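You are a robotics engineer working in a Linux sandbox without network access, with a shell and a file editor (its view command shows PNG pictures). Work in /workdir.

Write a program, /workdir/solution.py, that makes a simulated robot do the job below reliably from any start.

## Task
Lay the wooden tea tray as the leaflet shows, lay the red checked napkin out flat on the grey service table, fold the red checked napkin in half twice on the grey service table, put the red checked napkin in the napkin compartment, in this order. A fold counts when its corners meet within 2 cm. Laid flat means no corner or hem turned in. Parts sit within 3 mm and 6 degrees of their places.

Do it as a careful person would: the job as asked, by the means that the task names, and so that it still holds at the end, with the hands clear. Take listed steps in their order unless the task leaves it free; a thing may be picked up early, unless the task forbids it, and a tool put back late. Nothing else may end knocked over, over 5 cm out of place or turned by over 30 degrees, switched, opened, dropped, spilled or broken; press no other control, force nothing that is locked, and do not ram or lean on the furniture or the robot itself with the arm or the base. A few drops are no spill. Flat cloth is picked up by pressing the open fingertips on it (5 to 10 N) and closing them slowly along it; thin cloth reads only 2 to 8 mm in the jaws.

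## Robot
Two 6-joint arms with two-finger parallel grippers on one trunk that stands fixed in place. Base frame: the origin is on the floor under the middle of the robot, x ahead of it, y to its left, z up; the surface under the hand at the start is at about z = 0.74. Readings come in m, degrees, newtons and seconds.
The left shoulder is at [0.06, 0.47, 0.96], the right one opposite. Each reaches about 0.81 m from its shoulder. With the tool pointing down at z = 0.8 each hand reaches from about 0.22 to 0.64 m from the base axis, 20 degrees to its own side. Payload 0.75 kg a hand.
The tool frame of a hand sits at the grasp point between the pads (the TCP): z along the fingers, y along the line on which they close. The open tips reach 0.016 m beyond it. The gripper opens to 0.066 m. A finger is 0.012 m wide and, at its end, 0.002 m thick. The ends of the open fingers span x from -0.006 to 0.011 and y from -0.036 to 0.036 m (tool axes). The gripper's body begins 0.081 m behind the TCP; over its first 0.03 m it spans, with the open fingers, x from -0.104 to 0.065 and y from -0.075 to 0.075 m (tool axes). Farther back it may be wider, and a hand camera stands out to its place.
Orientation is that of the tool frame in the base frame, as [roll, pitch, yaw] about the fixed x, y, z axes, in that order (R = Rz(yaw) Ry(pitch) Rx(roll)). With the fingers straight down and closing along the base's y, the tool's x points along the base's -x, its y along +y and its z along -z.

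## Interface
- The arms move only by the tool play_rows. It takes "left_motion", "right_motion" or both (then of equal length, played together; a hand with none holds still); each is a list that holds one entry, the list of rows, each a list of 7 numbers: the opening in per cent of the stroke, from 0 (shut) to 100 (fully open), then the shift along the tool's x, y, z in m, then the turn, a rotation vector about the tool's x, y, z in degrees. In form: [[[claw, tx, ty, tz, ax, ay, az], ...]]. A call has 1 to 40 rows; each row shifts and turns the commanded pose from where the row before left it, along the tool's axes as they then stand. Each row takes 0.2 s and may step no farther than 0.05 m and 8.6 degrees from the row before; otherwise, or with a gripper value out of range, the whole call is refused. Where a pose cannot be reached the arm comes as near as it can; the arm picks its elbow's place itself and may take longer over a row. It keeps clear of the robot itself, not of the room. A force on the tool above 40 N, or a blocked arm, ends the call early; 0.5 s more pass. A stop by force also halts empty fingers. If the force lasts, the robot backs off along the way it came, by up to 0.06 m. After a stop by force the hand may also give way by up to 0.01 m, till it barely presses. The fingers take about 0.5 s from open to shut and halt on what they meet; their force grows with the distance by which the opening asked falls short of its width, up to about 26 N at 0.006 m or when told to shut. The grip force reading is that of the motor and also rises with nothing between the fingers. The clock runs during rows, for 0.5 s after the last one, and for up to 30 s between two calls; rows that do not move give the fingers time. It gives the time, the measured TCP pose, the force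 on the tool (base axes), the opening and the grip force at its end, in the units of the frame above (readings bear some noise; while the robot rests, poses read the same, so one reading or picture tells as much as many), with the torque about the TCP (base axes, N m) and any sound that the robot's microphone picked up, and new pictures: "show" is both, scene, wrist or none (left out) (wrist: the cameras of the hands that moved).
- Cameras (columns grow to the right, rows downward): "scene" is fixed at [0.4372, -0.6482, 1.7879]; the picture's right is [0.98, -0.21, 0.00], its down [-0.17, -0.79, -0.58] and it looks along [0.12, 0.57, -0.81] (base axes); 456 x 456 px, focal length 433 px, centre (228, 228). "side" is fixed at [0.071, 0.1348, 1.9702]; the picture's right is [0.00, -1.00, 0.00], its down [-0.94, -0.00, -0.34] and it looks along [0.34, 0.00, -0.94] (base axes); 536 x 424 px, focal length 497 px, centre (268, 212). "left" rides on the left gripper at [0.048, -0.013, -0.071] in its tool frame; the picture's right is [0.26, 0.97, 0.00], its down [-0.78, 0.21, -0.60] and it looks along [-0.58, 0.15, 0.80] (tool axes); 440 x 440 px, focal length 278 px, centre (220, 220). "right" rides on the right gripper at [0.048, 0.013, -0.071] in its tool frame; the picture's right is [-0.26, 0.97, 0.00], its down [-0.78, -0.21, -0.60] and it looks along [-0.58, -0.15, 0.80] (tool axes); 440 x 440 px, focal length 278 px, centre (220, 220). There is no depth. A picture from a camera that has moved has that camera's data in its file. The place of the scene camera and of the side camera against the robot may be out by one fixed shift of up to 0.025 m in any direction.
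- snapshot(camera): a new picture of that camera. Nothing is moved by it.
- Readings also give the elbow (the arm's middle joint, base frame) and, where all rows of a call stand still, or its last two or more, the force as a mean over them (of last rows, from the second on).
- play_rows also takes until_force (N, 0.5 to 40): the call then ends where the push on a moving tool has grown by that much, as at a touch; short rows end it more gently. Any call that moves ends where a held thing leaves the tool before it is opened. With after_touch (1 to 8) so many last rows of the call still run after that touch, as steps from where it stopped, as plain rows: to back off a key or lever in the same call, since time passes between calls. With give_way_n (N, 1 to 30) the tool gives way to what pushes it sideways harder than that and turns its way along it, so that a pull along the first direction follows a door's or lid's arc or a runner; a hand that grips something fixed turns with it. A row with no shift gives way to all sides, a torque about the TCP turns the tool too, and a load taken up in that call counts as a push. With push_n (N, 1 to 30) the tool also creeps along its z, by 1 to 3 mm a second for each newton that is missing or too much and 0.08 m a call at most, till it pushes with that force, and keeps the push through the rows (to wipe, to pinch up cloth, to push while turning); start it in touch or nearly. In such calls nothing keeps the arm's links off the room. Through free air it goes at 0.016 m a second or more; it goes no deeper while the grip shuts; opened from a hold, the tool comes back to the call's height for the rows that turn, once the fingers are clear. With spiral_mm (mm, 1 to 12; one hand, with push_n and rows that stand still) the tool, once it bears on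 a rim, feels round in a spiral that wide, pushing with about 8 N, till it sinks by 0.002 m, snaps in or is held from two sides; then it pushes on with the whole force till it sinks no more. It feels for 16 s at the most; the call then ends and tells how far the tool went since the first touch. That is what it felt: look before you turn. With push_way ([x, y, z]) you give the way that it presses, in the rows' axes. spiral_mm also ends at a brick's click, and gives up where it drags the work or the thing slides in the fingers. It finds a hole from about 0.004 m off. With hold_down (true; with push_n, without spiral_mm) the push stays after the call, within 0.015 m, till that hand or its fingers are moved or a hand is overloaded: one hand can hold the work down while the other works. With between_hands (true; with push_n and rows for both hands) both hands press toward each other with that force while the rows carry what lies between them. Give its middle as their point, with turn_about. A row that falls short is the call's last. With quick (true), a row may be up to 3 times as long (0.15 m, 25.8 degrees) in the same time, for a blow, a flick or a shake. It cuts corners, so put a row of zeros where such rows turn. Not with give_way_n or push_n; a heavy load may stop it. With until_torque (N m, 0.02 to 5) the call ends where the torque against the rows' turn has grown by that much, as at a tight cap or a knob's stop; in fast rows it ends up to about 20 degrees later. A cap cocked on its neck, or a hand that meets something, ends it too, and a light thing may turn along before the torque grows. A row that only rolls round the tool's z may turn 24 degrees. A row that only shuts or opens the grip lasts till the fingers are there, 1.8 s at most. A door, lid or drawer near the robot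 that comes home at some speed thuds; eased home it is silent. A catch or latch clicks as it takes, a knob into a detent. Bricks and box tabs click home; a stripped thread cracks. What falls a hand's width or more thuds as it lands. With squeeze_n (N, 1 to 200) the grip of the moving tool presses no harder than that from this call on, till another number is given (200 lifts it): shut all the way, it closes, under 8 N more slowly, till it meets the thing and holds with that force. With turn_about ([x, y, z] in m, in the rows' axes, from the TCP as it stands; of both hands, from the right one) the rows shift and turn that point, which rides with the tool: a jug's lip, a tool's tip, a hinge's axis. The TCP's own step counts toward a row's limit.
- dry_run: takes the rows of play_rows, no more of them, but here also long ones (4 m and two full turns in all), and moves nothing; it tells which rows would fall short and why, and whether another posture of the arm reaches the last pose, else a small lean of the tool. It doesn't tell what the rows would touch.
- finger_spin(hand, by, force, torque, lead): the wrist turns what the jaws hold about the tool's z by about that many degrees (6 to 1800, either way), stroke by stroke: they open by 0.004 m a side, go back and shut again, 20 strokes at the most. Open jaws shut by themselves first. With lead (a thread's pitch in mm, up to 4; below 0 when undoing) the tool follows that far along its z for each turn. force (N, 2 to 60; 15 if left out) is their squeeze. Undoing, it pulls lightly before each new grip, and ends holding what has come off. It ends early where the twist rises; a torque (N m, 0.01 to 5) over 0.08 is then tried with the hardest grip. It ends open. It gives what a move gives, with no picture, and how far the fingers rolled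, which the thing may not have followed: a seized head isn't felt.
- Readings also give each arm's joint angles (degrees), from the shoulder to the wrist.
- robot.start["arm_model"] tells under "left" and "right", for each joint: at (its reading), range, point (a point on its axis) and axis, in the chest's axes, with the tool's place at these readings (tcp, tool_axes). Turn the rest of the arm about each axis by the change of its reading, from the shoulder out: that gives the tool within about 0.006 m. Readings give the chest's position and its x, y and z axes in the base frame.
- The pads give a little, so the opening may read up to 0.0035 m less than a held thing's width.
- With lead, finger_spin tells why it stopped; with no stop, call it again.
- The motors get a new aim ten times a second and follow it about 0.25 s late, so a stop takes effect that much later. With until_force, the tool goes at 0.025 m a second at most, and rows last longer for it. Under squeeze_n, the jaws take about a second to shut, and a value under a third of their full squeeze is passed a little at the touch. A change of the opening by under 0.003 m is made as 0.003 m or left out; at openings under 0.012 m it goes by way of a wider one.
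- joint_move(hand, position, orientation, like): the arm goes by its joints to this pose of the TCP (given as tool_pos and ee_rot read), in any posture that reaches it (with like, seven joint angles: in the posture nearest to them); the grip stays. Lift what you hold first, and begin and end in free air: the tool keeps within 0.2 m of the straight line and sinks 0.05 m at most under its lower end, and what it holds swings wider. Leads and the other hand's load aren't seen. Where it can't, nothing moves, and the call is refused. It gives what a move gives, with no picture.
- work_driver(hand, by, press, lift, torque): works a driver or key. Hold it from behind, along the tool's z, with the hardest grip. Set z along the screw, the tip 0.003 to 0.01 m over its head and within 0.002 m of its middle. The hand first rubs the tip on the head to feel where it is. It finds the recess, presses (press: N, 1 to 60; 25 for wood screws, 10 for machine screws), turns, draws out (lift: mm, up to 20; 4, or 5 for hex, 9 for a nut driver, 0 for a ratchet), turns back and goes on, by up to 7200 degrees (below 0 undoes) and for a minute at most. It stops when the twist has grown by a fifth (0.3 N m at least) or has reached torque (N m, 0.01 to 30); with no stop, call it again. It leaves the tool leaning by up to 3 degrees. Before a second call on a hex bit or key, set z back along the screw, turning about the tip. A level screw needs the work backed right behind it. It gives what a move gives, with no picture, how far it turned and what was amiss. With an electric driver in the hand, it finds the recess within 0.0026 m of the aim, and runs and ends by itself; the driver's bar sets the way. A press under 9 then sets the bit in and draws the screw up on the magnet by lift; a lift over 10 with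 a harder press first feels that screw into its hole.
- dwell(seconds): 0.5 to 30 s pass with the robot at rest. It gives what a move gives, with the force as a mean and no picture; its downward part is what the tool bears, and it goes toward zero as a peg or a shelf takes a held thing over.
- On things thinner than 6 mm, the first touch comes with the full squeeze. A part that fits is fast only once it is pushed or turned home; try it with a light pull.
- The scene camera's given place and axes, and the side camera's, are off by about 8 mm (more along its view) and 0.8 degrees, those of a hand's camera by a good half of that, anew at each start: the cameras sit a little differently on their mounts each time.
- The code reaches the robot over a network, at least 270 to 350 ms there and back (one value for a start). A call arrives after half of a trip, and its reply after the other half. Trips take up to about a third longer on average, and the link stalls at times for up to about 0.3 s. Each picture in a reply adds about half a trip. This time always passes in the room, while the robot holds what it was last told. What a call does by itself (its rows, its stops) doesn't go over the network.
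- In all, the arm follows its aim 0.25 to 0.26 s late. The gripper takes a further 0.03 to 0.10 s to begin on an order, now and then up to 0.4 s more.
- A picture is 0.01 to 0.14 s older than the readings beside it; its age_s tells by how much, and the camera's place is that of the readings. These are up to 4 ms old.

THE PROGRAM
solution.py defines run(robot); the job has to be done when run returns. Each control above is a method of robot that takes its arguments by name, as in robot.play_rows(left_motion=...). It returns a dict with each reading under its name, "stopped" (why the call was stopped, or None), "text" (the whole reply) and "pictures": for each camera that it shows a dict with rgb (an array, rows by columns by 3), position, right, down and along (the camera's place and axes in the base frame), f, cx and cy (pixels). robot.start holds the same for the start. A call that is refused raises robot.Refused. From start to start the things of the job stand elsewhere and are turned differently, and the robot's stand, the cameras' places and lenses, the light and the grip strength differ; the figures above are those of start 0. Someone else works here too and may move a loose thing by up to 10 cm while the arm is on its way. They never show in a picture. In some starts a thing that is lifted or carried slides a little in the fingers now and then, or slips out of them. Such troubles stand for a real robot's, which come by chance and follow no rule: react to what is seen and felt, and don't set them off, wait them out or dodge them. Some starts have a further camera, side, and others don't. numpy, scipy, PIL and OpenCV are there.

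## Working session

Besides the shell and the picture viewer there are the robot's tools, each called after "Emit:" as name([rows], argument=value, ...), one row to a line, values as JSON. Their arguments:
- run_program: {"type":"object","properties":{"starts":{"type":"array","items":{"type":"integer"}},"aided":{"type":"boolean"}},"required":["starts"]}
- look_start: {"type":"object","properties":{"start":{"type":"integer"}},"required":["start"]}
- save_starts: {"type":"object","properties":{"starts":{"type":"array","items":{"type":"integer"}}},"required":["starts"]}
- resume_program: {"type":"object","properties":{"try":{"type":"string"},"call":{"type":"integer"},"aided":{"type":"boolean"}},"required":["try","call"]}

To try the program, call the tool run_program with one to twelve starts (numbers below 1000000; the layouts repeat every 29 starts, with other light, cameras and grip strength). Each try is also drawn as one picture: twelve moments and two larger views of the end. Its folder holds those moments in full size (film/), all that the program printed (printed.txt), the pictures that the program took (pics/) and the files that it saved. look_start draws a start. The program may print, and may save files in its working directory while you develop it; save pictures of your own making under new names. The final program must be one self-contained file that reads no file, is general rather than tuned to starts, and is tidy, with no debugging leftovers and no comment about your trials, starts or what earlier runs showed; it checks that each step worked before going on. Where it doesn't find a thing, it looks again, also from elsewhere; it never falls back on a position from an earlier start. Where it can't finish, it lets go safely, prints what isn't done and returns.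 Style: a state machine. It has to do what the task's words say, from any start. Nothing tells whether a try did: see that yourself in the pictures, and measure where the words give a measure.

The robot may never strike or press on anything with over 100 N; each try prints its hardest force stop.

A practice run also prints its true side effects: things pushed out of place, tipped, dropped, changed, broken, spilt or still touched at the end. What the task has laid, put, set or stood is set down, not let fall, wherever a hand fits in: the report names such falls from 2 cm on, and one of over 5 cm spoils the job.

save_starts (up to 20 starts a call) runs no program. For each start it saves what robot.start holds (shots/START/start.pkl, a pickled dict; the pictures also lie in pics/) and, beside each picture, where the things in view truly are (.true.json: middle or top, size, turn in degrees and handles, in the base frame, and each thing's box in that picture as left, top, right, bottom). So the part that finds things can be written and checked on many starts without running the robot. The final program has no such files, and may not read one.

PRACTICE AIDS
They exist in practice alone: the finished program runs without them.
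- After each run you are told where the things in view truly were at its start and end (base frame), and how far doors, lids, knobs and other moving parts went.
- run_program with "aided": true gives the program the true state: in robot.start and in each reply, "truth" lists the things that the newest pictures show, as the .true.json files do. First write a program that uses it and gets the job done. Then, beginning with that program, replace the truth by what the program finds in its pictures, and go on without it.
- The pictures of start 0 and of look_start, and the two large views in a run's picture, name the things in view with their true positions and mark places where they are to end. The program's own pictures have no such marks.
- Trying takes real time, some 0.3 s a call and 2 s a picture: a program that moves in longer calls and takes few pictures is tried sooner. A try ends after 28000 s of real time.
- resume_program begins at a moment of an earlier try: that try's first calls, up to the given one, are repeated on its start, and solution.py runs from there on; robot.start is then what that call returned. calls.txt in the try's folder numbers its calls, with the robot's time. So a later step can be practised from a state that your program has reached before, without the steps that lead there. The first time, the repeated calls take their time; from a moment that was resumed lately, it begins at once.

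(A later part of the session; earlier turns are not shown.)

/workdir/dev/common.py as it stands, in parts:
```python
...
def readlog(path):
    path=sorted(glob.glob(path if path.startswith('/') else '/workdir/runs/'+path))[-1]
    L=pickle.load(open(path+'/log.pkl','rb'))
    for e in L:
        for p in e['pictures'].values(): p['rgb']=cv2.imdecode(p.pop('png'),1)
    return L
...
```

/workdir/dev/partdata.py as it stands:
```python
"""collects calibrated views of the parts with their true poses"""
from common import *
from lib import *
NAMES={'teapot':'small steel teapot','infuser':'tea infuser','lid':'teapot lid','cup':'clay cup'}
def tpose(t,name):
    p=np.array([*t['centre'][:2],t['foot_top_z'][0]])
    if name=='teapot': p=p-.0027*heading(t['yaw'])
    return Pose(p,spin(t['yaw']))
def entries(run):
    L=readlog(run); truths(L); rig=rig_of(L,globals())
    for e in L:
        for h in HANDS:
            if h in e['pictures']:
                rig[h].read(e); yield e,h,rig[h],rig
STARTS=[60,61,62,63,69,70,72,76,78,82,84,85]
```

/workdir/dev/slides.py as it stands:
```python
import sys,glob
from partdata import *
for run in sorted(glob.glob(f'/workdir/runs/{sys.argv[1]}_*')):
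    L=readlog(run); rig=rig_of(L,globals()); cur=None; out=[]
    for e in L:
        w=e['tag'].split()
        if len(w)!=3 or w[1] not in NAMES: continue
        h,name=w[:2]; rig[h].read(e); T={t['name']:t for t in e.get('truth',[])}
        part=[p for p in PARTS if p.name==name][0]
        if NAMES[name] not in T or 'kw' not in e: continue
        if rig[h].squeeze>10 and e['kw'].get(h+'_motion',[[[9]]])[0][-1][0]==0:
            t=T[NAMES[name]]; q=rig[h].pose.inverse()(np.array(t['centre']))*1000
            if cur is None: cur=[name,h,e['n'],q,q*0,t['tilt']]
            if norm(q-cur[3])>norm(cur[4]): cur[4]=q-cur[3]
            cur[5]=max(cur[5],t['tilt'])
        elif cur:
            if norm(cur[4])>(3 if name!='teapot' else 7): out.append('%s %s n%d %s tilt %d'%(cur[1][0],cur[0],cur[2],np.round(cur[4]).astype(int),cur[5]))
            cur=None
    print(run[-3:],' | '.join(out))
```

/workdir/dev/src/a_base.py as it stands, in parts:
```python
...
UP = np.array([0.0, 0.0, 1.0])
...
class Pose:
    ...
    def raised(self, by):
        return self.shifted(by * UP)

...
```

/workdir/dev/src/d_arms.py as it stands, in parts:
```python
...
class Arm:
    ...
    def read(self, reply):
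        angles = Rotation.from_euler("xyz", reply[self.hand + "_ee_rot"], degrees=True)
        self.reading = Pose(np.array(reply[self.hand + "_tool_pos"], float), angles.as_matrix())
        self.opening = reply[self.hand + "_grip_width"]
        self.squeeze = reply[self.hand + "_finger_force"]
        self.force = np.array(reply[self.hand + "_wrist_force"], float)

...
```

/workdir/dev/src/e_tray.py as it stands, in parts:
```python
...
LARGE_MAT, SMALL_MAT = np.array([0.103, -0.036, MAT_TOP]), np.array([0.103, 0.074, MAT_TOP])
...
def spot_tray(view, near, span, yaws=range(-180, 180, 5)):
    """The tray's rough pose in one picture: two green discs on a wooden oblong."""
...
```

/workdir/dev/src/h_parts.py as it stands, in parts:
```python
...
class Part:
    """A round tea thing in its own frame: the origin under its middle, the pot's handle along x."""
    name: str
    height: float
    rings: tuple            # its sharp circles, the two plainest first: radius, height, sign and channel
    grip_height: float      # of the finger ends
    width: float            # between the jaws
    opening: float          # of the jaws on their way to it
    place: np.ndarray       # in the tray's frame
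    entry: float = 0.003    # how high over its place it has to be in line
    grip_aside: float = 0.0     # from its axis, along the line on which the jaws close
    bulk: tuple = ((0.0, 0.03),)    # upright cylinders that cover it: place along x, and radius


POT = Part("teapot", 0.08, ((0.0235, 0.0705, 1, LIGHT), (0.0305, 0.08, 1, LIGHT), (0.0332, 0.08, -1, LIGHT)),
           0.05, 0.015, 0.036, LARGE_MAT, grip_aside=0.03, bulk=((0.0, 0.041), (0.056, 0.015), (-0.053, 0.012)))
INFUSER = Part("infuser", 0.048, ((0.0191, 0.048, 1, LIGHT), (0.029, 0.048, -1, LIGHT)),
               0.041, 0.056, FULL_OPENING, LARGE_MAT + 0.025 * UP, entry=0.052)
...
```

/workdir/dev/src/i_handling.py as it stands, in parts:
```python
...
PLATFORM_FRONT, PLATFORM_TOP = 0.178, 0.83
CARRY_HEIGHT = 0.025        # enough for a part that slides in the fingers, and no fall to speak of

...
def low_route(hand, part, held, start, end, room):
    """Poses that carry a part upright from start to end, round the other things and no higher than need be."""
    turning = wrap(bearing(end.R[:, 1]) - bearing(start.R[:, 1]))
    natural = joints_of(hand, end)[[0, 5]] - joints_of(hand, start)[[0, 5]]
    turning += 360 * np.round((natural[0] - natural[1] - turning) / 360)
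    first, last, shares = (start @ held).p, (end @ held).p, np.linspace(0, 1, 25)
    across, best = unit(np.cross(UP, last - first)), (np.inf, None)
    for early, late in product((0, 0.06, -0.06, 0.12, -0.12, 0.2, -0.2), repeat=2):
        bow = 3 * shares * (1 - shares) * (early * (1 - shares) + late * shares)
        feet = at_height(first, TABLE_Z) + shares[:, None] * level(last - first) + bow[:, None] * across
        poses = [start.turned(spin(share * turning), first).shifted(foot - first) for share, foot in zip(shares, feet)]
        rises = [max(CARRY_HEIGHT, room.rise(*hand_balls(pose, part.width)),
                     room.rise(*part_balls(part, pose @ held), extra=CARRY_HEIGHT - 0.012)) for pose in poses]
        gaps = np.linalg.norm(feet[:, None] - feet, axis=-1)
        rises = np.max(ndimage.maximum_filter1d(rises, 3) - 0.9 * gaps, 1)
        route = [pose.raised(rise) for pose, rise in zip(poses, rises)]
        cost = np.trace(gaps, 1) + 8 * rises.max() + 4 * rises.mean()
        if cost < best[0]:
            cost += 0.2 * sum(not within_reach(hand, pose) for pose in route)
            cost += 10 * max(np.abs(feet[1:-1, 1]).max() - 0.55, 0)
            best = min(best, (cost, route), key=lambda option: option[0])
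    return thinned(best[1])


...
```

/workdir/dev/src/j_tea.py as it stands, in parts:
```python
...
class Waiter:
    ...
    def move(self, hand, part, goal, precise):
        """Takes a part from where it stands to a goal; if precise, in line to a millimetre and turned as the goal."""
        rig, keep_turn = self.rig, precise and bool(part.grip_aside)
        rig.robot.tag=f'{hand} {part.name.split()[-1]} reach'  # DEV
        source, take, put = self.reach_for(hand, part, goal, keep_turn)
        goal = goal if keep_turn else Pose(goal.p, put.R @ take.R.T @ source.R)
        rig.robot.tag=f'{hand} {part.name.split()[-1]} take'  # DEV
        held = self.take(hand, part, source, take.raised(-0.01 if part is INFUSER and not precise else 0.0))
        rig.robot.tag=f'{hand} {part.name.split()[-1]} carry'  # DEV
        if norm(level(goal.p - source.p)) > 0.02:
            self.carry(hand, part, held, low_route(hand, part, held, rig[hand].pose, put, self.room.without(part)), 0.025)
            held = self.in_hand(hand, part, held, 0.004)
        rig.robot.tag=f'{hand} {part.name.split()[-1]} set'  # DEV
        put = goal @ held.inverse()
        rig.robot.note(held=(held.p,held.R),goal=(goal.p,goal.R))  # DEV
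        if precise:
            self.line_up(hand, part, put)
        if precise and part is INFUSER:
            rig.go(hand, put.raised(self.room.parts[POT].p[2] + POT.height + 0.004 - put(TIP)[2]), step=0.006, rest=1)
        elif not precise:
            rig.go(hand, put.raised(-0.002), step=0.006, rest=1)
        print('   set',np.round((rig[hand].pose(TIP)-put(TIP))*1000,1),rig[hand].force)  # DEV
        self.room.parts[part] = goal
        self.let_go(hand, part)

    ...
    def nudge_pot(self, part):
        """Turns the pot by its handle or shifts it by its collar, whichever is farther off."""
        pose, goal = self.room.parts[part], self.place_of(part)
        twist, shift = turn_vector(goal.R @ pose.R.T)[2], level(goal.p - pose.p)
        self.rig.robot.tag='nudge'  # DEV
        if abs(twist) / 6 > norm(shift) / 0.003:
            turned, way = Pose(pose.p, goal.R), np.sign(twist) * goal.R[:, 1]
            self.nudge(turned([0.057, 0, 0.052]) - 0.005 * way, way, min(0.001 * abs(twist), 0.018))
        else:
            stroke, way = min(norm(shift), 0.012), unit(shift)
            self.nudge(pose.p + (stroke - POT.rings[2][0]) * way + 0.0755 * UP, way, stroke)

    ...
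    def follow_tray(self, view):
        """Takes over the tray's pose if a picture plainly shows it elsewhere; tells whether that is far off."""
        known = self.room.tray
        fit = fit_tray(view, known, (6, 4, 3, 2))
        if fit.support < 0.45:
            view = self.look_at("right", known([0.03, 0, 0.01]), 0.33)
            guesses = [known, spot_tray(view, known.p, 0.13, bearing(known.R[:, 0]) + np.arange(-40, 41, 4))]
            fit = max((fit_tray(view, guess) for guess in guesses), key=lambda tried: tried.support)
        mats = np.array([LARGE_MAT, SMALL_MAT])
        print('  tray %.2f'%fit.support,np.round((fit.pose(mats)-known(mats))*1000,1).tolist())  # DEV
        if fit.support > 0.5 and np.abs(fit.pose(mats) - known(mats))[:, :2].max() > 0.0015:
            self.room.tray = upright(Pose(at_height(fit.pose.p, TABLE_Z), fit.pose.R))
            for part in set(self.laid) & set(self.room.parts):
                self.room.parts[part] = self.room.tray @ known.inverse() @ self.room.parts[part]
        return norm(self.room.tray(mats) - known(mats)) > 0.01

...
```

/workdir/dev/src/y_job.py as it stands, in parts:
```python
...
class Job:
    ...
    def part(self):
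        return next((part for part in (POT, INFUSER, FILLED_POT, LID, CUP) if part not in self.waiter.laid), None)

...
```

```bash
cd /workdir/runs; for s in 192 175 180; do echo == $s; grep -v "STATE next\|   take \|STATE check\|held w..\..$\|not in sight\|STATE find_parts" 022_start$s/out.txt | cut -c1-170 | awk '/low/ {printf "%s", $0; next} {print}' | head -42; done; cd ../dev; python3 slides.py 022 | grep "^192\|^175\|^180"
```

```text
== 192
STATE find_tray t 0 n 0
STATE hand_over t 52 n 14
   near teapot 1.41 [0.  0.3 0.6] cost 1.0
   set [ 4.  -0.1  0.8] [ 1.  -2.   5.8]
STATE place_part t 86 n 29
   near teapot 1.55 [-0.3 -0.4  0.3] cost 1.9
   low [ 1.   2.  12.1]   low [-0.8  0.7  7.5]   low [-0.6 -0.3  6.9]   low [-0.2 -0.2  4.4]   set [-0.2 -0.2  4.4] [-5.1 -1.7 -1.2]
  tray 0.74 [[0.3, -0.5, 0.3], [0.2, -0.5, 0.6]]
  check teapot 1.52 [-2.  -1.5] rise -0.3 twist 0.6 
STATE nudge_pot t 124 n 46
   nudge [ 0.4 -1.   0.4] [0.8 0.6 0. ] 0.02
  tray 0.74 [[0.0, -0.5, 0.1], [-0.2, -0.5, 0.5]]
  check teapot 1.40 [0.2 0.3] rise -0.6 twist 12.0 
STATE nudge_pot t 141 n 55
   nudge [0.3 0.2 0.4] [-1. -0. -0.] 0.02
  tray 0.74 [[0.3, -0.5, -0.0], [0.3, -0.5, 0.1]]
  check teapot 1.46 [0.3 0.3] rise -0.8 twist -1.5 
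STATE hand_over t 159 n 64
   near infuser 1.73 [ 0.  -0.2 -0.6] cost 0.1
   held w52.5 0.80 0.81 [-0.4  0.2 -0.3] [-0.1  0.2  0. ]
   held w52.5 0.95 0.81 [ 0.4 -0.4 -0.3] [-0.2 -0.4 -0. ]
   set [ 5.2 -0.5  1.3] [-3.6  4.   3.6]
STATE place_part t 188 n 79
   near infuser 1.13 [ 0.8  0.5 -1.3] cost 0.8
   held w54.6 0.41 0.89 [ 0.3  0.4 -6.3] [0. 0. 0.]
   held w54.6 0.36 0.89 [ 0.5  0.3 -3.2] [0. 0. 0.]
   low [ 2.   1.3 61.2]   low [-0.9 -0.4 55.5]   low [-0.4  0.5 55.4]   low [ 1.   1.  54.6]   low [ 0.3  0.7 52.7]   low [ 0.1  0.5 52.5]   set [ 1.5  1.2 28.5] [-0.5  0.7  9.1]
  check infuser 0.26 [  9.1 -10.9] rise 0.5 twist 0.0 
STATE place_part t 230 n 100
place_part: the infuser is not where it was
STATE hand_over t 315 n 124
   near infuser 0.97 [ 0.2  0.8 -1.9] cost 17.9
   near infuser 0.96 [ 0.8 -0.3 -1.5] cost 18.0
hand_over: the infuser is not where it was
STATE hand_over t 474 n 170
   near infuser 0.97 [ 0.5  0.9 -1.7] cost 17.9
hand_over: the infuser is not where it was
Not done: the job stops at the step find_parts.
STATE finish t 661 n 224
recal 16 4
== 175
STATE find_tray t 0 n 0
STATE hand_over t 48 n 13
   near teapot 1.45 [-0.8 -0.1  0.8] cost 0.9
   set [ 1.7  0.2 -1. ] [ 0.8 -0.8 -0.4]
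STATE place_part t 79 n 28
   near teapot 1.54 [-0.5 -1.   0.4] cost 2.0
   low [-0.3  0.8 12. ]   low [-0.7 -0.1  6.4]   low [-0.6 -0.4  6. ]   low [ 1.6 -0.1  5. ]   low [-0.6 -1.4  2.7]   low [0.5 0.5 5. ]   low [0.1 1.4 3.3]   low [-1.2 -1.3  2.2]   set [-1.2 -1.3  2.2] [-3.9 -1.1 -1. ]
  tray 0.77 [[0.2, -0.3, 0.1], [0.0, -0.3, 0.7]]
  check teapot 1.56 [ 1.  -2.4] rise -0.6 twist 0.5 
STATE nudge_pot t 125 n 51
   nudge [2.4 0.5 2.1] [-0.38  0.93  0.  ] 0.0201
  tray 0.74 [[-0.0, -0.3, -0.0], [-0.2, -0.3, 0.6]]
  check teapot 1.52 [-0.4  0.6] rise -0.7 twist 0.4 
STATE hand_over t 138 n 60
   near infuser 1.69 [-0.2 -0.2  0.9] cost 0.0
   held w54.1 0.83 0.84 [-0.1  0.5  0.6] [ 0.6 -0.2 -0. ]
   held w54.1 0.93 0.84 [ 0.6 -0.2 -0.3] [ 0.  -0.6 -0. ]
   set [-0.4 -2.9  0.6] [-1.1  0.8  5.2]
STATE place_part t 165 n 75
   near infuser 0.46 [ 0.3  5.2 -1.5] cost 0.1
   near infuser 0.66 [ 2.5  0.9 -3.3] cost 0.1
   near infuser 0.60 [-3.9 -0.3 -0.3] cost 0.1
place_part: the infuser doesn't stay where it is
Not done: the job stops at the step find_parts.
STATE finish t 555 n 189
recal 16 4
== 180
STATE find_tray t 0 n 0
STATE hand_over t 69 n 20
   near teapot 1.43 [-0.3  0.1  1.3] cost 2.1
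   set [ 2.3  0.  -0.9] [-0.6 -0.7  0.4]
STATE place_part t 102 n 34
   near teapot 1.57 [-0.5 -1.   0.2] cost 2.3
   low [-0.1 15.4 20. ]   low [ 3.2 -8.2  6.2]   low [ 1.2 -8.1  4.6]   low [ 1.2 -7.7  4.9]   low [ 2.6 -5.8  5.1]   low [ 2.5 -4.2  5. ]   low [-6.  13.   0.1]   low [ 1.4 -3.3  3.8]   set [ 1.4 -3.3  3.8] [-1.8 -0.2 -2.8]
  tray 0.05 [[98.5, -39.2, -13.1], [31.4, -62.4, 0.5]]
  check teapot 0.76 [-0.7  2. ] rise 4.0 twist 24.5 
STATE place_part t 150 n 58
   near teapot 1.46 [-0.7  0.2  1.2] cost 1.3
   low [-0.1  2.2 12.6]   low [0.1 0.6 9.3]   low [0.1 0.1 6.6]   low [ 0.3 -0.1  4.3]   set [ 0.3 -0.1  4.3] [-2.3 -1.3 -1.6]
  tray 0.05 [[-11.0, -8.9, 5.6], [-7.7, -9.0, 6.3]]
  check teapot 0.99 [-0.6  1.5] rise 1.4 twist 4.6 
STATE nudge_pot t 181 n 76
   nudge [-0.5  0.3  0.8] [-1.    0.01 -0.  ] 0.0198
  tray 0.04 [[-19.7, -6.8, 12.5], [-8.6, -7.5, 15.9]]
  check teapot 1.07 [-0.2  0.9] rise 6.0 twist 28.0 
STATE place_part t 200 n 86
   near teapot 1.12 [ 0.2 -0.4 -1.7] cost 1.0
   low [ 0.3  0.8 11.5]   low [-0.1 -0.6  8.2]   low [1.  0.8 7.4]   low [0.6 0.1 6.5]   set [0.6 0.1 6.5] [ 0.7  0.5 -0.3]
  tray 0.04 [[-12.1, -9.0, 3.0], [-7.8, -9.2, 4.7]]
  check teapot 1.13 [ 1.5 -0.2] rise -3.9 twist 26.0 
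STATE place_part t 239 n 104
   near teapot 1.05 [ 0.3 -0.7 -2.5] cost 1.2
   low [ 0.5 -0.6 12.9]   low [ 1.1 -0.2 10.7]   low [-0.3  0.2  5.4]   low [-0.   0.3  5.1]   set [-0.   0.3  5.1] [ 0.   0.1 -0.7]
  tray 0.05 [[-11.6, -9.8, 2.4], [-7.9, -9.9, 3.6]]
  check teapot 1.02 [-3.6  2.3] rise 0.7 twist 28.0 
STATE place_part t 280 n 123
   near teapot 1.08 [-0.3 -1.7  2.8] cost 1.0
   low [ 2.2  0.5 13.9]   low [0.1 0.9 9. ]   low [ 0.4 -1.3  6.2]   low [-1.1 -0.3  3.5]   low [ 0.1 -0.4  4.3]   set [ 0.1 -0.4  4.3] [-4.1 -2.  -0.6]
  tray 0.04 [[96.5, -45.7, -10.6], [36.3, -63.3, -3.8]]
  check teapot 1.02 [-5.4  1. ] rise -0.4 twist 10.9 
STATE nudge_pot t 314 n 142
   nudge [-1.2  0.6 -0.3] [ 0.98 -0.19  0.  ] 0.0198
  tray 0.06 [[-9.6, -10.2, -0.0], [-5.4, -10.3, 0.4]]
  check teapot 1.00 [-3.7  1.2] rise 1.3 twist 10.4 
STATE nudge_pot t 332 n 152
   nudge [ 2.8 -1.   2.9] [-1.    0.01 -0.  ] 0.0198
  tray 0.05 [[-9.5, -10.4, -0.3], [-6.3, -10.5, 0.8]]
  check teapot 1.04 [-4.3  2.9] rise -4.4 twist 27.2 
STATE place_part t 351 n 162
175 
180 r teapot n44 [-14   7  17] tilt 31 | r teapot n173 [-3 -2 16] tilt 8 | l infuser n194 [ 6 -3  4] tilt 2 | r infuser n209 [ 0 28 74] tilt 1
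192 l infuser n73 [-2  1 -2] tilt 0 | r infuser n88 [ -5  -3 -11] tilt 40
```

```bash
cd /workdir/runs; grep -h "check \(filled \)\?teapot\|nudge \[\|STATE place" 022_start1{77,79,88,82,89,78,94,83}/out.txt | cut -c1-80 | awk '/STATE/ {printf "|"; next} {gsub(/check|teapot|rise [-0-9.]*/,""); gsub(/ +/," "); printf "%s;", $0} END {print ""}' | fold -w 4000
```

```text
| 1.47 [0.1 0.5] twist -0.3 ;| filled 1.35 [0.1 0.5] twist 0.2 ;||| 1.54 [-16. -9.1] twist 3.2 ;| 1.56 [-4. -2.3] twist 2.7 ; nudge [-0.9 0.1 -2.6] [0.86 0.5 0. ] 0.0201; 1.55 [2.4 1.1] twist 0.0 ; nudge [-0.1 -0.8 -0.9] [-0.91 -0.42 0. ] 0.0201; 1.53 [-0.8 -0.4] twist 2.3 ;| filled 1.33 [6.3 2. ] twist 1.1 ; nudge [-0.4 -1.7 -0.2] [-0.95 -0.3 0. ] 0.0201; filled 1.32 [-2. -1.] twist 3.1 ; nudge [-1.1 -0.8 0.2] [0.89 0.46 0. ] 0.0201; filled 1.48 [0.7 0.3] twist 2.3 ;||| 1.48 [-3.2 -5.2] twist 1.4 ; nudge [ 1.6 1.4 -0.1] [0.53 0.85 0. ] 0.02; 1.47 [1.5 2.8] twist 1.4 ; nudge [-2.2 0.7 -0.2] [-0.49 -0.87 0. ] 0.02; 1.45 [-1.3 -0.8] twist 2.8 ;| filled 1.38 [-0.7 -0.9] twist 2.6 ;||||| 1.43 [-3.1 0.7] twist -0.0 ; nudge [ 0.4 -0.5 -0.1] [ 0.98 -0.22 0. ] 0.02; 1.56 [ 2.9 -0.7] twist -1.2 ; nudge [0.2 0.2 1.7] [-0.97 0.25 0. ] 0.02; 1.52 [ 0.6 -0.6] twist -1.4 ;| filled 1.41 [9.5 0.9] twist -1.2 ; nudge [ 0.7 -0.9 1.1] [-1. -0.09 0. ] 0.0198; filled 1.40 [-1. -0.] twist -1.4 ;|||| 1.55 [1.3 1.3] twist -3.5 ; nudge [1.2 0.6 1.7] [-0.71 -0.7 0. ] 0.0198; 1.44 [0.2 0.2] twist -3.2 ;| filled 1.34 [ 0.5 -0.2] twist -3.0 ;||| 1.48 [-3.7 -0.4] twist 3.7 ; nudge [-0.4 -0.7 0.2] [0.99 0.12 0. ] 0.02; 1.41 [1.4 0.3] twist 2.0 ;| filled 1.34 [1.5 0.3] twist 2.0 ; nudge [ 1.4 -0.2 0.4] [-0.98 -0.21 0. ] 0.02; filled 1.31 [0.6 0.3] twist 2.0 ;|||| 1.48 [-5.7 -3.3] twist 3.5 ; nudge [-0.2 -0.4 -1.1] [0.86 0.5 0. ] 0.02; 1.44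 [0.2 0.2] twist 1.5 ;| filled 1.50 [3.7 1.1] twist 0.0 ; nudge [-0.3 0.2 0.9] [-0.96 -0.29 0. ] 0.02; filled 1.18 [-1.6 -0.1] twist 1.5 ;||| 1.48 [ 1.6 -3.4] twist 0.4 ; nudge [-0.2 -0. -0.4] [-0.43 0.9 0. ] 0.0202; 1.51 [-0.8 1.2] twist 7.8 ; nudge [-0.6 0.4 -0.6] [-1. -0. -0.] 0.0202; 1.52 [-0.6 1.2] twist 3.9 ; nudge [1.3 0.8 0.9] [-1. -0. -0.] 0.0202; 1.52 [-0.4 1.3] twist 2.7 ;| filled 1.49 [5.2 2.4] twist -1.4 ; nudge [0.7 0.7 2.7] [-0.91 -0.42 0. ] 0.0205; filled 1.19 [0.2 0.2] twist 12.0 ; nudge [ 0.7 -0.1 2.1] [-1. -0. -0.] 0.0202; filled 1.26 [0.1 0.3] twist -0.3 ;||
```

```bash
cd /workdir/dev; python3 - <<'EOF'
from common import *
ims=[];lab=[]
for r,name,h,a,b,pics in (('022_start175','tea infuser','left',68,82,(74,76,77)),('022_start192','tea infuser','right',73,92,(78,81,88,89)),('022_start180','small steel teapot','right',41,50,(44,45,57))):
    L=readlog(r); print(r)
    for i in range(a,b):
        e=L[i]; T={t['name']:t for t in e.get('truth',[])}; hh='left' if 'left' in e['tag'] else 'right'
        t=T.get(name,{})
        print(i,e['tag'],round(e['time']),t.get('centre'),{k:v for k,v in t.items() if k not in('name','centre','size','box','handles')},e[hh+'_tool_pos'],e[hh+'_grip_width'],list(e['pictures']),(e['stopped'] or '')[:40])
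EOF
```

```text
022_start175
68 left infuser take 152 [0.389, 0.274, 0.764] {'yaw': -2.0, 'tilt': 0, 'foot_top_z': [0.74, 0.788]} [0.3909, 0.2733, 0.7867] 0.0609 [] 
69 left infuser take 153 [0.389, 0.275, 0.764] {'yaw': -2.0, 'tilt': 1, 'foot_top_z': [0.74, 0.788]} [0.3908, 0.2732, 0.7867] 0.0541 [] 
70 left infuser take 155 [0.391, 0.274, 0.783] {'yaw': -3.0, 'tilt': 1, 'foot_top_z': [0.759, 0.807]} [0.3924, 0.2724, 0.8057] 0.0541 ['left'] 
71 left infuser carry 159 [0.359, 0.009, 0.785] {'yaw': -32.0, 'tilt': 1, 'foot_top_z': [0.761, 0.81]} [0.3594, 0.0073, 0.8085] 0.0541 ['left'] 
72 left infuser set 161 [0.357, 0.005, 0.764] {'yaw': -32.0, 'tilt': 1, 'foot_top_z': [0.74, 0.789]} [0.3578, 0.0034, 0.7872] 0.0541 [] 
73 left infuser set 162 [0.352, 0.003, 0.765] {'yaw': -23.0, 'tilt': 0, 'foot_top_z': [0.741, 0.789]} [0.3575, 0.0041, 0.7847] 0.066 [] 
74 left infuser set 163 [0.345, -0.003, 0.77] {'yaw': -19.0, 'tilt': 23, 'foot_top_z': [0.733, 0.808]} [0.3586, 0.0043, 0.8102] 0.066 [] 
75 left infuser set 165 [0.345, -0.003, 0.77] {'yaw': -17.0, 'tilt': 22, 'foot_top_z': [0.733, 0.807]} [0.3462, 0.0177, 0.877] 0.066 ['left'] 
76 left infuser set 168 [0.345, -0.003, 0.77] {'yaw': -17.0, 'tilt': 22, 'foot_top_z': [0.733, 0.807]} [0.3215, 0.4184, 0.9593] 0.066 [] 
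77 right infuser reach 171 [0.345, -0.003, 0.77] {'yaw': -17.0, 'tilt': 22, 'foot_top_z': [0.733, 0.807]} [0.3376, -0.006, 0.9176] 0.066 ['right'] 
78 right infuser reach 175 [0.345, -0.003, 0.77] {'yaw': -17.0, 'tilt': 22, 'foot_top_z': [0.733, 0.807]} [0.3567, -0.0188, 0.9128] 0.066 ['right'] 
79 right infuser reach 180 [0.345, -0.003, 0.77] {'yaw': -17.0, 'tilt': 22, 'foot_top_z': [0.733, 0.807]} [0.3212, 0.0127, 0.9166] 0.066 ['right'] 
80 right infuser reach 188 [0.345, -0.003, 0.77] {'yaw': -17.0, 'tilt': 22, 'foot_top_z': [0.733, 0.807]} [0.367, -0.0099, 0.9121] 0.066 ['right'] 
81 right infuser reach 193 [0.345, -0.003, 0.77] {'yaw': -17.0, 'tilt': 22, 'foot_top_z': [0.733, 0.807]} [0.3527, 0.0071, 0.862] 0.066 ['right'] 
022_start192
73 left infuser take 175 [0.475, 0.277, 0.764] {'yaw': 86.0, 'tilt': 0, 'foot_top_z': [0.74, 0.788]} [0.4779, 0.2772, 0.7854] 0.0525 [] 
74 left infuser take 177 [0.476, 0.278, 0.784] {'yaw': 87.0, 'tilt': 0, 'foot_top_z': [0.76, 0.808]} [0.4794, 0.2777, 0.8058] 0.0525 ['left'] 
75 left infuser carry 181 [0.356, 0.011, 0.787] {'yaw': 46.0, 'tilt': 0, 'foot_top_z': [0.763, 0.811]} [0.3614, 0.0111, 0.8061] 0.0525 ['left'] 
76 left infuser set 184 [0.363, 0.01, 0.764] {'yaw': 46.0, 'tilt': 0, 'foot_top_z': [0.74, 0.789]} [0.3678, 0.0096, 0.7836] 0.0525 [] 
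77 left infuser set 185 [0.367, 0.012, 0.764] {'yaw': 43.0, 'tilt': 0, 'foot_top_z': [0.74, 0.789]} [0.3676, 0.0085, 0.7817] 0.0655 [] 
78 left infuser set 187 [0.371, 0.015, 0.769] {'yaw': 45.0, 'tilt': 16, 'foot_top_z': [0.736, 0.801]} [0.3651, 0.0112, 0.8047] 0.0655 [] 
79 left infuser set 188 [0.371, 0.015, 0.769] {'yaw': 45.0, 'tilt': 15, 'foot_top_z': [0.737, 0.8]} [0.3554, 0.0162, 0.8729] 0.0655 ['left'] 
80 left infuser set 191 [0.371, 0.015, 0.769] {'yaw': 45.0, 'tilt': 15, 'foot_top_z': [0.737, 0.8]} [0.318, 0.4229, 0.9508] 0.0655 [] 
81 right infuser reach 195 [0.371, 0.015, 0.769] {'yaw': 45.0, 'tilt': 15, 'foot_top_z': [0.737, 0.8]} [0.3385, -0.0065, 0.9131] 0.066 ['right'] 
82 right infuser reach 197 [0.371, 0.015, 0.769] {'yaw': 45.0, 'tilt': 15, 'foot_top_z': [0.737, 0.8]} [0.369, 0.0121, 0.8555] 0.066 ['right'] 
83 right infuser take 199 [0.371, 0.015, 0.769] {'yaw': 45.0, 'tilt': 15, 'foot_top_z': [0.737, 0.8]} [0.3683, 0.0151, 0.8247] 0.066 [] 
84 right infuser take 200 [0.371, 0.015, 0.769] {'yaw': 45.0, 'tilt': 15, 'foot_top_z': [0.737, 0.8]} [0.3668, 0.0142, 0.8195] 0.066 [] 
85 right infuser take 202 [0.371, 0.015, 0.769] {'yaw': 45.0, 'tilt': 15, 'foot_top_z': [0.737, 0.8]} [0.3669, 0.0143, 0.8078] 0.066 [] 
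86 right infuser take 203 [0.371, 0.015, 0.769] {'yaw': 45.0, 'tilt': 15, 'foot_top_z': [0.737, 0.8]} [0.3664, 0.0137, 0.8045] 0.066 [] 
87 right infuser take 204 [0.371, 0.015, 0.769] {'yaw': 45.0, 'tilt': 15, 'foot_top_z': [0.737, 0.8]} [0.3663, 0.0135, 0.8034] 0.0611 [] 
88 right infuser take 206 [0.371, 0.015, 0.768] {'yaw': 45.0, 'tilt': 15, 'foot_top_z': [0.736, 0.8]} [0.3662, 0.0133, 0.8031] 0.0546 [] 
89 right infuser take 208 [0.372, 0.016, 0.788] {'yaw': 45.0, 'tilt': 15, 'foot_top_z': [0.755, 0.82]} [0.3667, 0.0133, 0.8225] 0.0546 ['right'] 
90 right infuser carry 214 [0.548, -0.29, 0.873] {'yaw': 4.0, 'tilt': 15, 'foot_top_z': [0.841, 0.904]} [0.5433, -0.2895, 0.9061] 0.0546 ['right'] 
91 right infuser set 216 [0.549, -0.29, 0.856] {'yaw': 5.0, 'tilt': 15, 'foot_top_z': [0.823, 0.888]} [0.5449, -0.2883, 0.8887] 0.0546 [] 
022_start180
41 right teapot take 120 [0.357, 0.014, 0.781] {'yaw': 175.0, 'tilt': 0, 'foot_top_z': [0.741, 0.821]} [0.3764, 0.0343, 0.8142] 0.0358 [] 
42 right teapot take 121 [0.357, 0.014, 0.781] {'yaw': 175.0, 'tilt': 0, 'foot_top_z': [0.741, 0.821]} [0.3784, 0.0354, 0.8127] 0.0358 [] 
43 right teapot take 123 [0.358, 0.014, 0.781] {'yaw': 176.0, 'tilt': 0, 'foot_top_z': [0.741, 0.821]} [0.3796, 0.0361, 0.8128] 0.0198 [] 
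44 right teapot take 124 [0.36, 0.014, 0.781] {'yaw': 179.0, 'tilt': 1, 'foot_top_z': [0.74, 0.822]} [0.3793, 0.0364, 0.8129] 0.0147 [] 
45 right teapot take 126 [0.356, 0.01, 0.796] {'yaw': -180.0, 'tilt': 2, 'foot_top_z': [0.753, 0.839]} [0.3745, 0.0328, 0.8273] 0.0147 ['right'] 
46 right teapot carry 131 [0.531, -0.272, 0.811] {'yaw': -84.0, 'tilt': 19, 'foot_top_z': [0.75, 0.873]} [0.5073, -0.2645, 0.8604] 0.0166 ['right'] 
47 right teapot set 132 [0.54, -0.276, 0.795] {'yaw': -84.0, 'tilt': 1, 'foot_top_z': [0.753, 0.836]} [0.5145, -0.2588, 0.8386] 0.0163 [] 
48 right teapot set 134 [0.545, -0.304, 0.787] {'yaw': -83.0, 'tilt': 10, 'foot_top_z': [0.734, 0.839]} [0.5183, -0.2819, 0.8243] 0.0163 [] 
49 right teapot set 135 [0.544, -0.304, 0.787] {'yaw': -84.0, 'tilt': 11, 'foot_top_z': [0.733, 0.841]} [0.5165, -0.2818, 0.8227] 0.0163 [] 
```

```bash
cd /workdir/dev; cat > ed.py <<'EOF'
def sub(f,a,b,n=1):
    f='/workdir/dev/src/'+f; s=open(f).read(); assert s.count(a)>=1,(f,a); open(f,'w').write(s.replace(a,b) if n==0 else s.replace(a,b,n))
EOF
python3 - <<'EOF'
from ed import sub
sub('j_tea.py',"take.raised(-0.01 if part is INFUSER and not precise else 0.0))","take)")
sub('j_tea.py',"put.raised(-0.002), step=0.006","put.raised(-0.001), step=0.006")
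sub('j_tea.py',"(stroke - POT.rings[2][0]) * way + 0.0755 * UP","(stroke - POT.rings[2][0] - 0.001) * way + 0.0762 * UP")
sub('j_tea.py',"spot_tray(view, known.p, 0.13,","spot_tray(view, known.p, 0.25,")
sub('i_handling.py',"extra=CARRY_HEIGHT - 0.012))","extra=part.sag))")
sub('h_parts.py',"    grip_aside: float = 0.0 ","    sag: float = 0.016      # how much lower it may come to hang if it slides in the jaws\n    grip_aside: float = 0.0 ")
sub('h_parts.py',"0.05, 0.015, 0.036, LARGE_MAT, grip_aside=0.03, bulk=","0.05, 0.015, 0.036, LARGE_MAT, sag=0.035, grip_aside=0.03,\n           bulk=")
sub('i_handling.py',"CARRY_HEIGHT = 0.025        # enough for a part that slides in the fingers, and no fall to speak of","CARRY_HEIGHT = 0.025")
EOF
cat xf.py; sed -n 1,200p xt.py | head -0; ls /workdir/runs | grep "^01[789]" | tr '\n' ' '; for s in /workdir/runs/019_*; do echo == $s; grep -v "^tray\|^start\|  scoop\|  end\|  M w" $s/out.txt | cut -c1-140 | head -0; done; cat /workdir/runs/019_start60/out.txt | cut -c1-200
```

```text
"""the flip, second go"""
from xq import *
from xt import transit
SIDE={'left':-1,'right':1}
def plat(P):
    c,r=hand_balls(P,0.0); d=np.hypot(np.maximum(c[:,0]-PLATFORM_FRONT,0),np.maximum(c[:,2]-PLATFORM_TOP,0)); return (d-r).min()
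def okay(h,P): return within_reach(h,P) and joints_of(h,P)[2]>32 and plat(P)>.012
def hold(h,pt,f,lean,roll):
    R=facing(f,lean)
    for r in sorted(range(-20,56),key=lambda r:abs(r-roll)):
        P=Pose(pt-R@TIP,R).turned(turn(SIDE[h]*r*heading(f)),pt)
        if okay(h,P): return P
    print('  NOHOLD',h,pt); return Pose(pt-R@TIP,R).turned(turn(SIDE[h]*max(roll,40)*heading(f)),pt)
def clr(s,h,P): o=s.rig['left' if h=='right' else 'right'].pose; return round(1000*(clearance(P,o) if h=='left' else clearance(o,P)))
def edge_pinch(s,h,edge,n,w0,w,inset,push,lean,drop=.002,tilt=8,show=True):
    rig=s.rig; ax=np.cross(UP,n); centre=at_height(edge+(inset+w/2)*n,TABLE_Z+.001)
    for lean in range(lean,45):
        R=facing(bearing(n)-90,lean); flat=standing_on(centre,R); A=flat.turned(turn(tilt*(w0<w)*ax),centre+w0/2*n); G=flat.turned(turn(-np.degrees(drop/w)*ax),centre+w/2*n)
        if all(okay(h,P) for P in(A,G,G.shifted(w0/2*n),A.raised(.04))): break
    else: print('  NOLEAN')
    off=lambda:round((rig[h].pose(toe(R))-centre)@n*1000,1); log=[]; c=clr(s,h,A); st=[]
    transit(s,h,A.raised(.04),opening=w0,rest=1,show=show)
    if w0<w:
        pressed=press_down(rig,{h:A},w0,3); log.append(off()); st.append(rig.grip([h],w,4,**pressed)); log.append(off())
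        P=rig[h].pose; pressed['push_n']=push
        st.append(rig.go(h,P.turned(G.R@P.R.T,P(toe(R))+w/2*P.R[:,1]*np.sign(P.R[:,1]@n)),rest=1,**pressed)); level_fingers(rig,{h:G},pressed)
    else: pressed=press_down(rig,{h:G},w,push)
    log.append(off()); 
    if show: s.r.snapshot(camera=h)
    C=s.C(); E=(C[1]-C[2])@n; E2=(rig[h].pose(toe(R))-C[2])@n-w/2
    gather(rig,[h],pressed,n*w0/w); p1=rig[h].pose(toe(R)); w1=rig[h].opening; log.append(off()-w0*500)
    print('  pinch',h,'lean',lean,'clr',c,np.array(log),'E %.0f outer %.0f'%(E*1000,E2*1000),'w %.1f'%(w1*1000),*[x[:40] for x in st if x],(s.r.log[-1]['stopped'] or '')[:40])
    return at_height(rig[h].pose(TIP),TABLE_Z),lean
def corners(s,tag,cam='scene',h=None):
    s.r.tag=tag; s.r.snapshot(camera=cam); C=s.C(); d=np.linalg.norm(C[:,None]-C,axis=2)*1000
    print('C',tag,'c3',np.round(C[3,:2],3),*[','.join(map(str,p)) for p in np.round((C-C[3])[:3]*1000).astype(int)],'| max',round(d.max()),'top',s.N()['top_z'],*(['hand',np.round((s.rig[h].pose(TIP)-C[3])*1000),'w',*[round(s.rig[h].opening*1e4) for h in HANDS]] if h else []))
def flip2(s,near,w0,w,inset,push=10,ye=.13,low=.010,rise=.004,rolls=(30,10),mw=.045):
    rig=s.rig; far=HANDS[near=='left']; cl=see(s,'F1 done',(.37,.1),('scene',)); C=s.C()
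    print('F1',np.round((C[0]-C[3])*1000),np.round((C[1]-C[2])*1000),'c2',C[2])
    for h in HANDS: transit(s,h,hold(h,np.array([.36,-.2*SIDE[h]+.03,.93]),0,0,10))
    C[:,2]=TABLE_Z
    if MOCK: C=np.array([[.30,.26,.74],[.30,-.05,.74],[.30,-.055,.74],[.30,.26,.74]])
    n=unit(C[[0,3]].mean(0)-C[[1,2]].mean(0)); e=np.cross(n,UP); f=bearing(e); K=C[[1,2]].mean(0)
    depth=cl.edge(K+.035*n+.03*e,e,.012)[0]+.03 if not MOCK else .165
    M=K+(depth-.016)*e; M=M-n*(cl.edge(M-.01*e+.06*n,-n,.008)[0]-.06 if not MOCK else 0)
    s.r.tag='M'; pm,lm=edge_pinch(s,far,M,n,mw,mw,.002,7,0,0)
    roll=dict(zip(HANDS,rolls)); lean={far:0,near:8}
    rig.go(far,hold(far,pm+.012*UP,f,lm,0),hold(far,pm+.012*UP,f,0,30),opening=0,rest=1); print('  M w',rig[far].opening,'depth',round(depth*1000))
    for k in range(3):
        s.r.tag='pair'; s.r.snapshot(camera='scene'); C=s.C()
        if MOCK: C=np.array([[.30,.26,.74],[.30,-.05,.74],[.30,-.055,.74],[.30,.26,.74]])
        base=C[2]+e*(max(0,(C[1]-C[2])@e)+.012)+n*min(0,(C[1]-C[2])@n)
        pk,lk=edge_pinch(s,near,base,n,w0,w,inset,push,12)
        rig.go(near,hold(near,pk+.028*UP,f,lk,0),opening=0,step=.01,rest=1,show=True); D=s.C(); ok=D[[1,2],2].min()>.755
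        print('  lifted w',rig[near].opening,*[np.round((D[i]-rig[near].pose(TIP))*1000) for i in(1,2)],'left end',np.round((D[0]-D[3])*1000)[:2],ok)
        if ok or MOCK: break
        back=hold(near,pk-.005*n+.009*UP,f,lk,0); rig.go(near,back,step=.015); rig.grip([near],.025,1)
        rig.go(near,back.shifted(-.05*n).raised(.004),back.shifted(-.05*n).raised(.10),step=.02,show=True)
    else: rig.grip(HANDS,.03,1); return
    T=(pk-C[[1,2]].mean(0))@n; side=(pk-C[[1,2]].mean(0))@e; gap=pm-pk; gap=gap-.003*e
    def at(p,z,f=f): return {h:hold(h,at_height(p+(h==far)*gap,TABLE_Z+z),f,lean[h],roll[h]) for h in HANDS}
    def run(K,tag,**kw):
        s.r.tag=tag; st=rig.follow({h:[k[h] for k in K] for h in HANDS},rest=1,show=True,**kw); c=min(clearance(k['left'],k['right']) for k in K)
        if st or c<.012: print('  !',tag,round(c*1000),(st or '')[:80])
    L=C[[0,3]].mean(0); drag=max(L[1]-T-ye,0); P=pk-drag*n
    run([at(pk,.03),at(pk-drag/2*n+.01*n,.09),at(P+.075*n,.15)],'up',step=.02); corners(s,'up',h=near)
    C=s.C() if not MOCK else C-drag*n; end=C[[0,3]].mean(0)-T*n+side*e
    run([at(end-d*n,z) for d,z in((.11,.13),(.06,.095),(.025,.05),(.006,.02),(0,low))],'flip',step=.015); corners(s,'low',h=near)
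    K=at(end,low); s.r.tag='open'; wo=.022
    K={h:P.shifted(wo/2*P.R[:,1]*np.sign(P.R[2,1])) for h,P in K.items()}
    run([K],'open',opening=wo)
    run([{h:K[h].shifted(a*n+u*UP) for h in HANDS} for a,u in((T+.005,rise),(T+.02,.03),(T,.13))],'out',step=.012)
    cl=see(s,'F2 done',(.38,.08),()); corners(s,'F2 done'); return cl
017_start17 017_start21 017_start25 017_start37 017_start38 017_start44 017_start46 017_start50 017_start54 017_start63 017_start70 017_start9 018_start17 018_start21 018_start25 018_start37 018_start38 018_start44 018_start46 018_start50 018_start54 018_start69 018_start70 018_start9 019_start17 019_start21 019_start25 019_start37 019_start38 019_start44 019_start46 019_start50 019_start54 019_start69 019_start70 019_start9 == /workdir/runs/019_start17
== /workdir/runs/019_start21
== /workdir/runs/019_start25
== /workdir/runs/019_start37
== /workdir/runs/019_start38
== /workdir/runs/019_start44
== /workdir/runs/019_start46
== /workdir/runs/019_start50
== /workdir/runs/019_start54
== /workdir/runs/019_start69
== /workdir/runs/019_start70
== /workdir/runs/019_start9cat: /workdir/runs/019_start60/out.txt: No such file or directory
```

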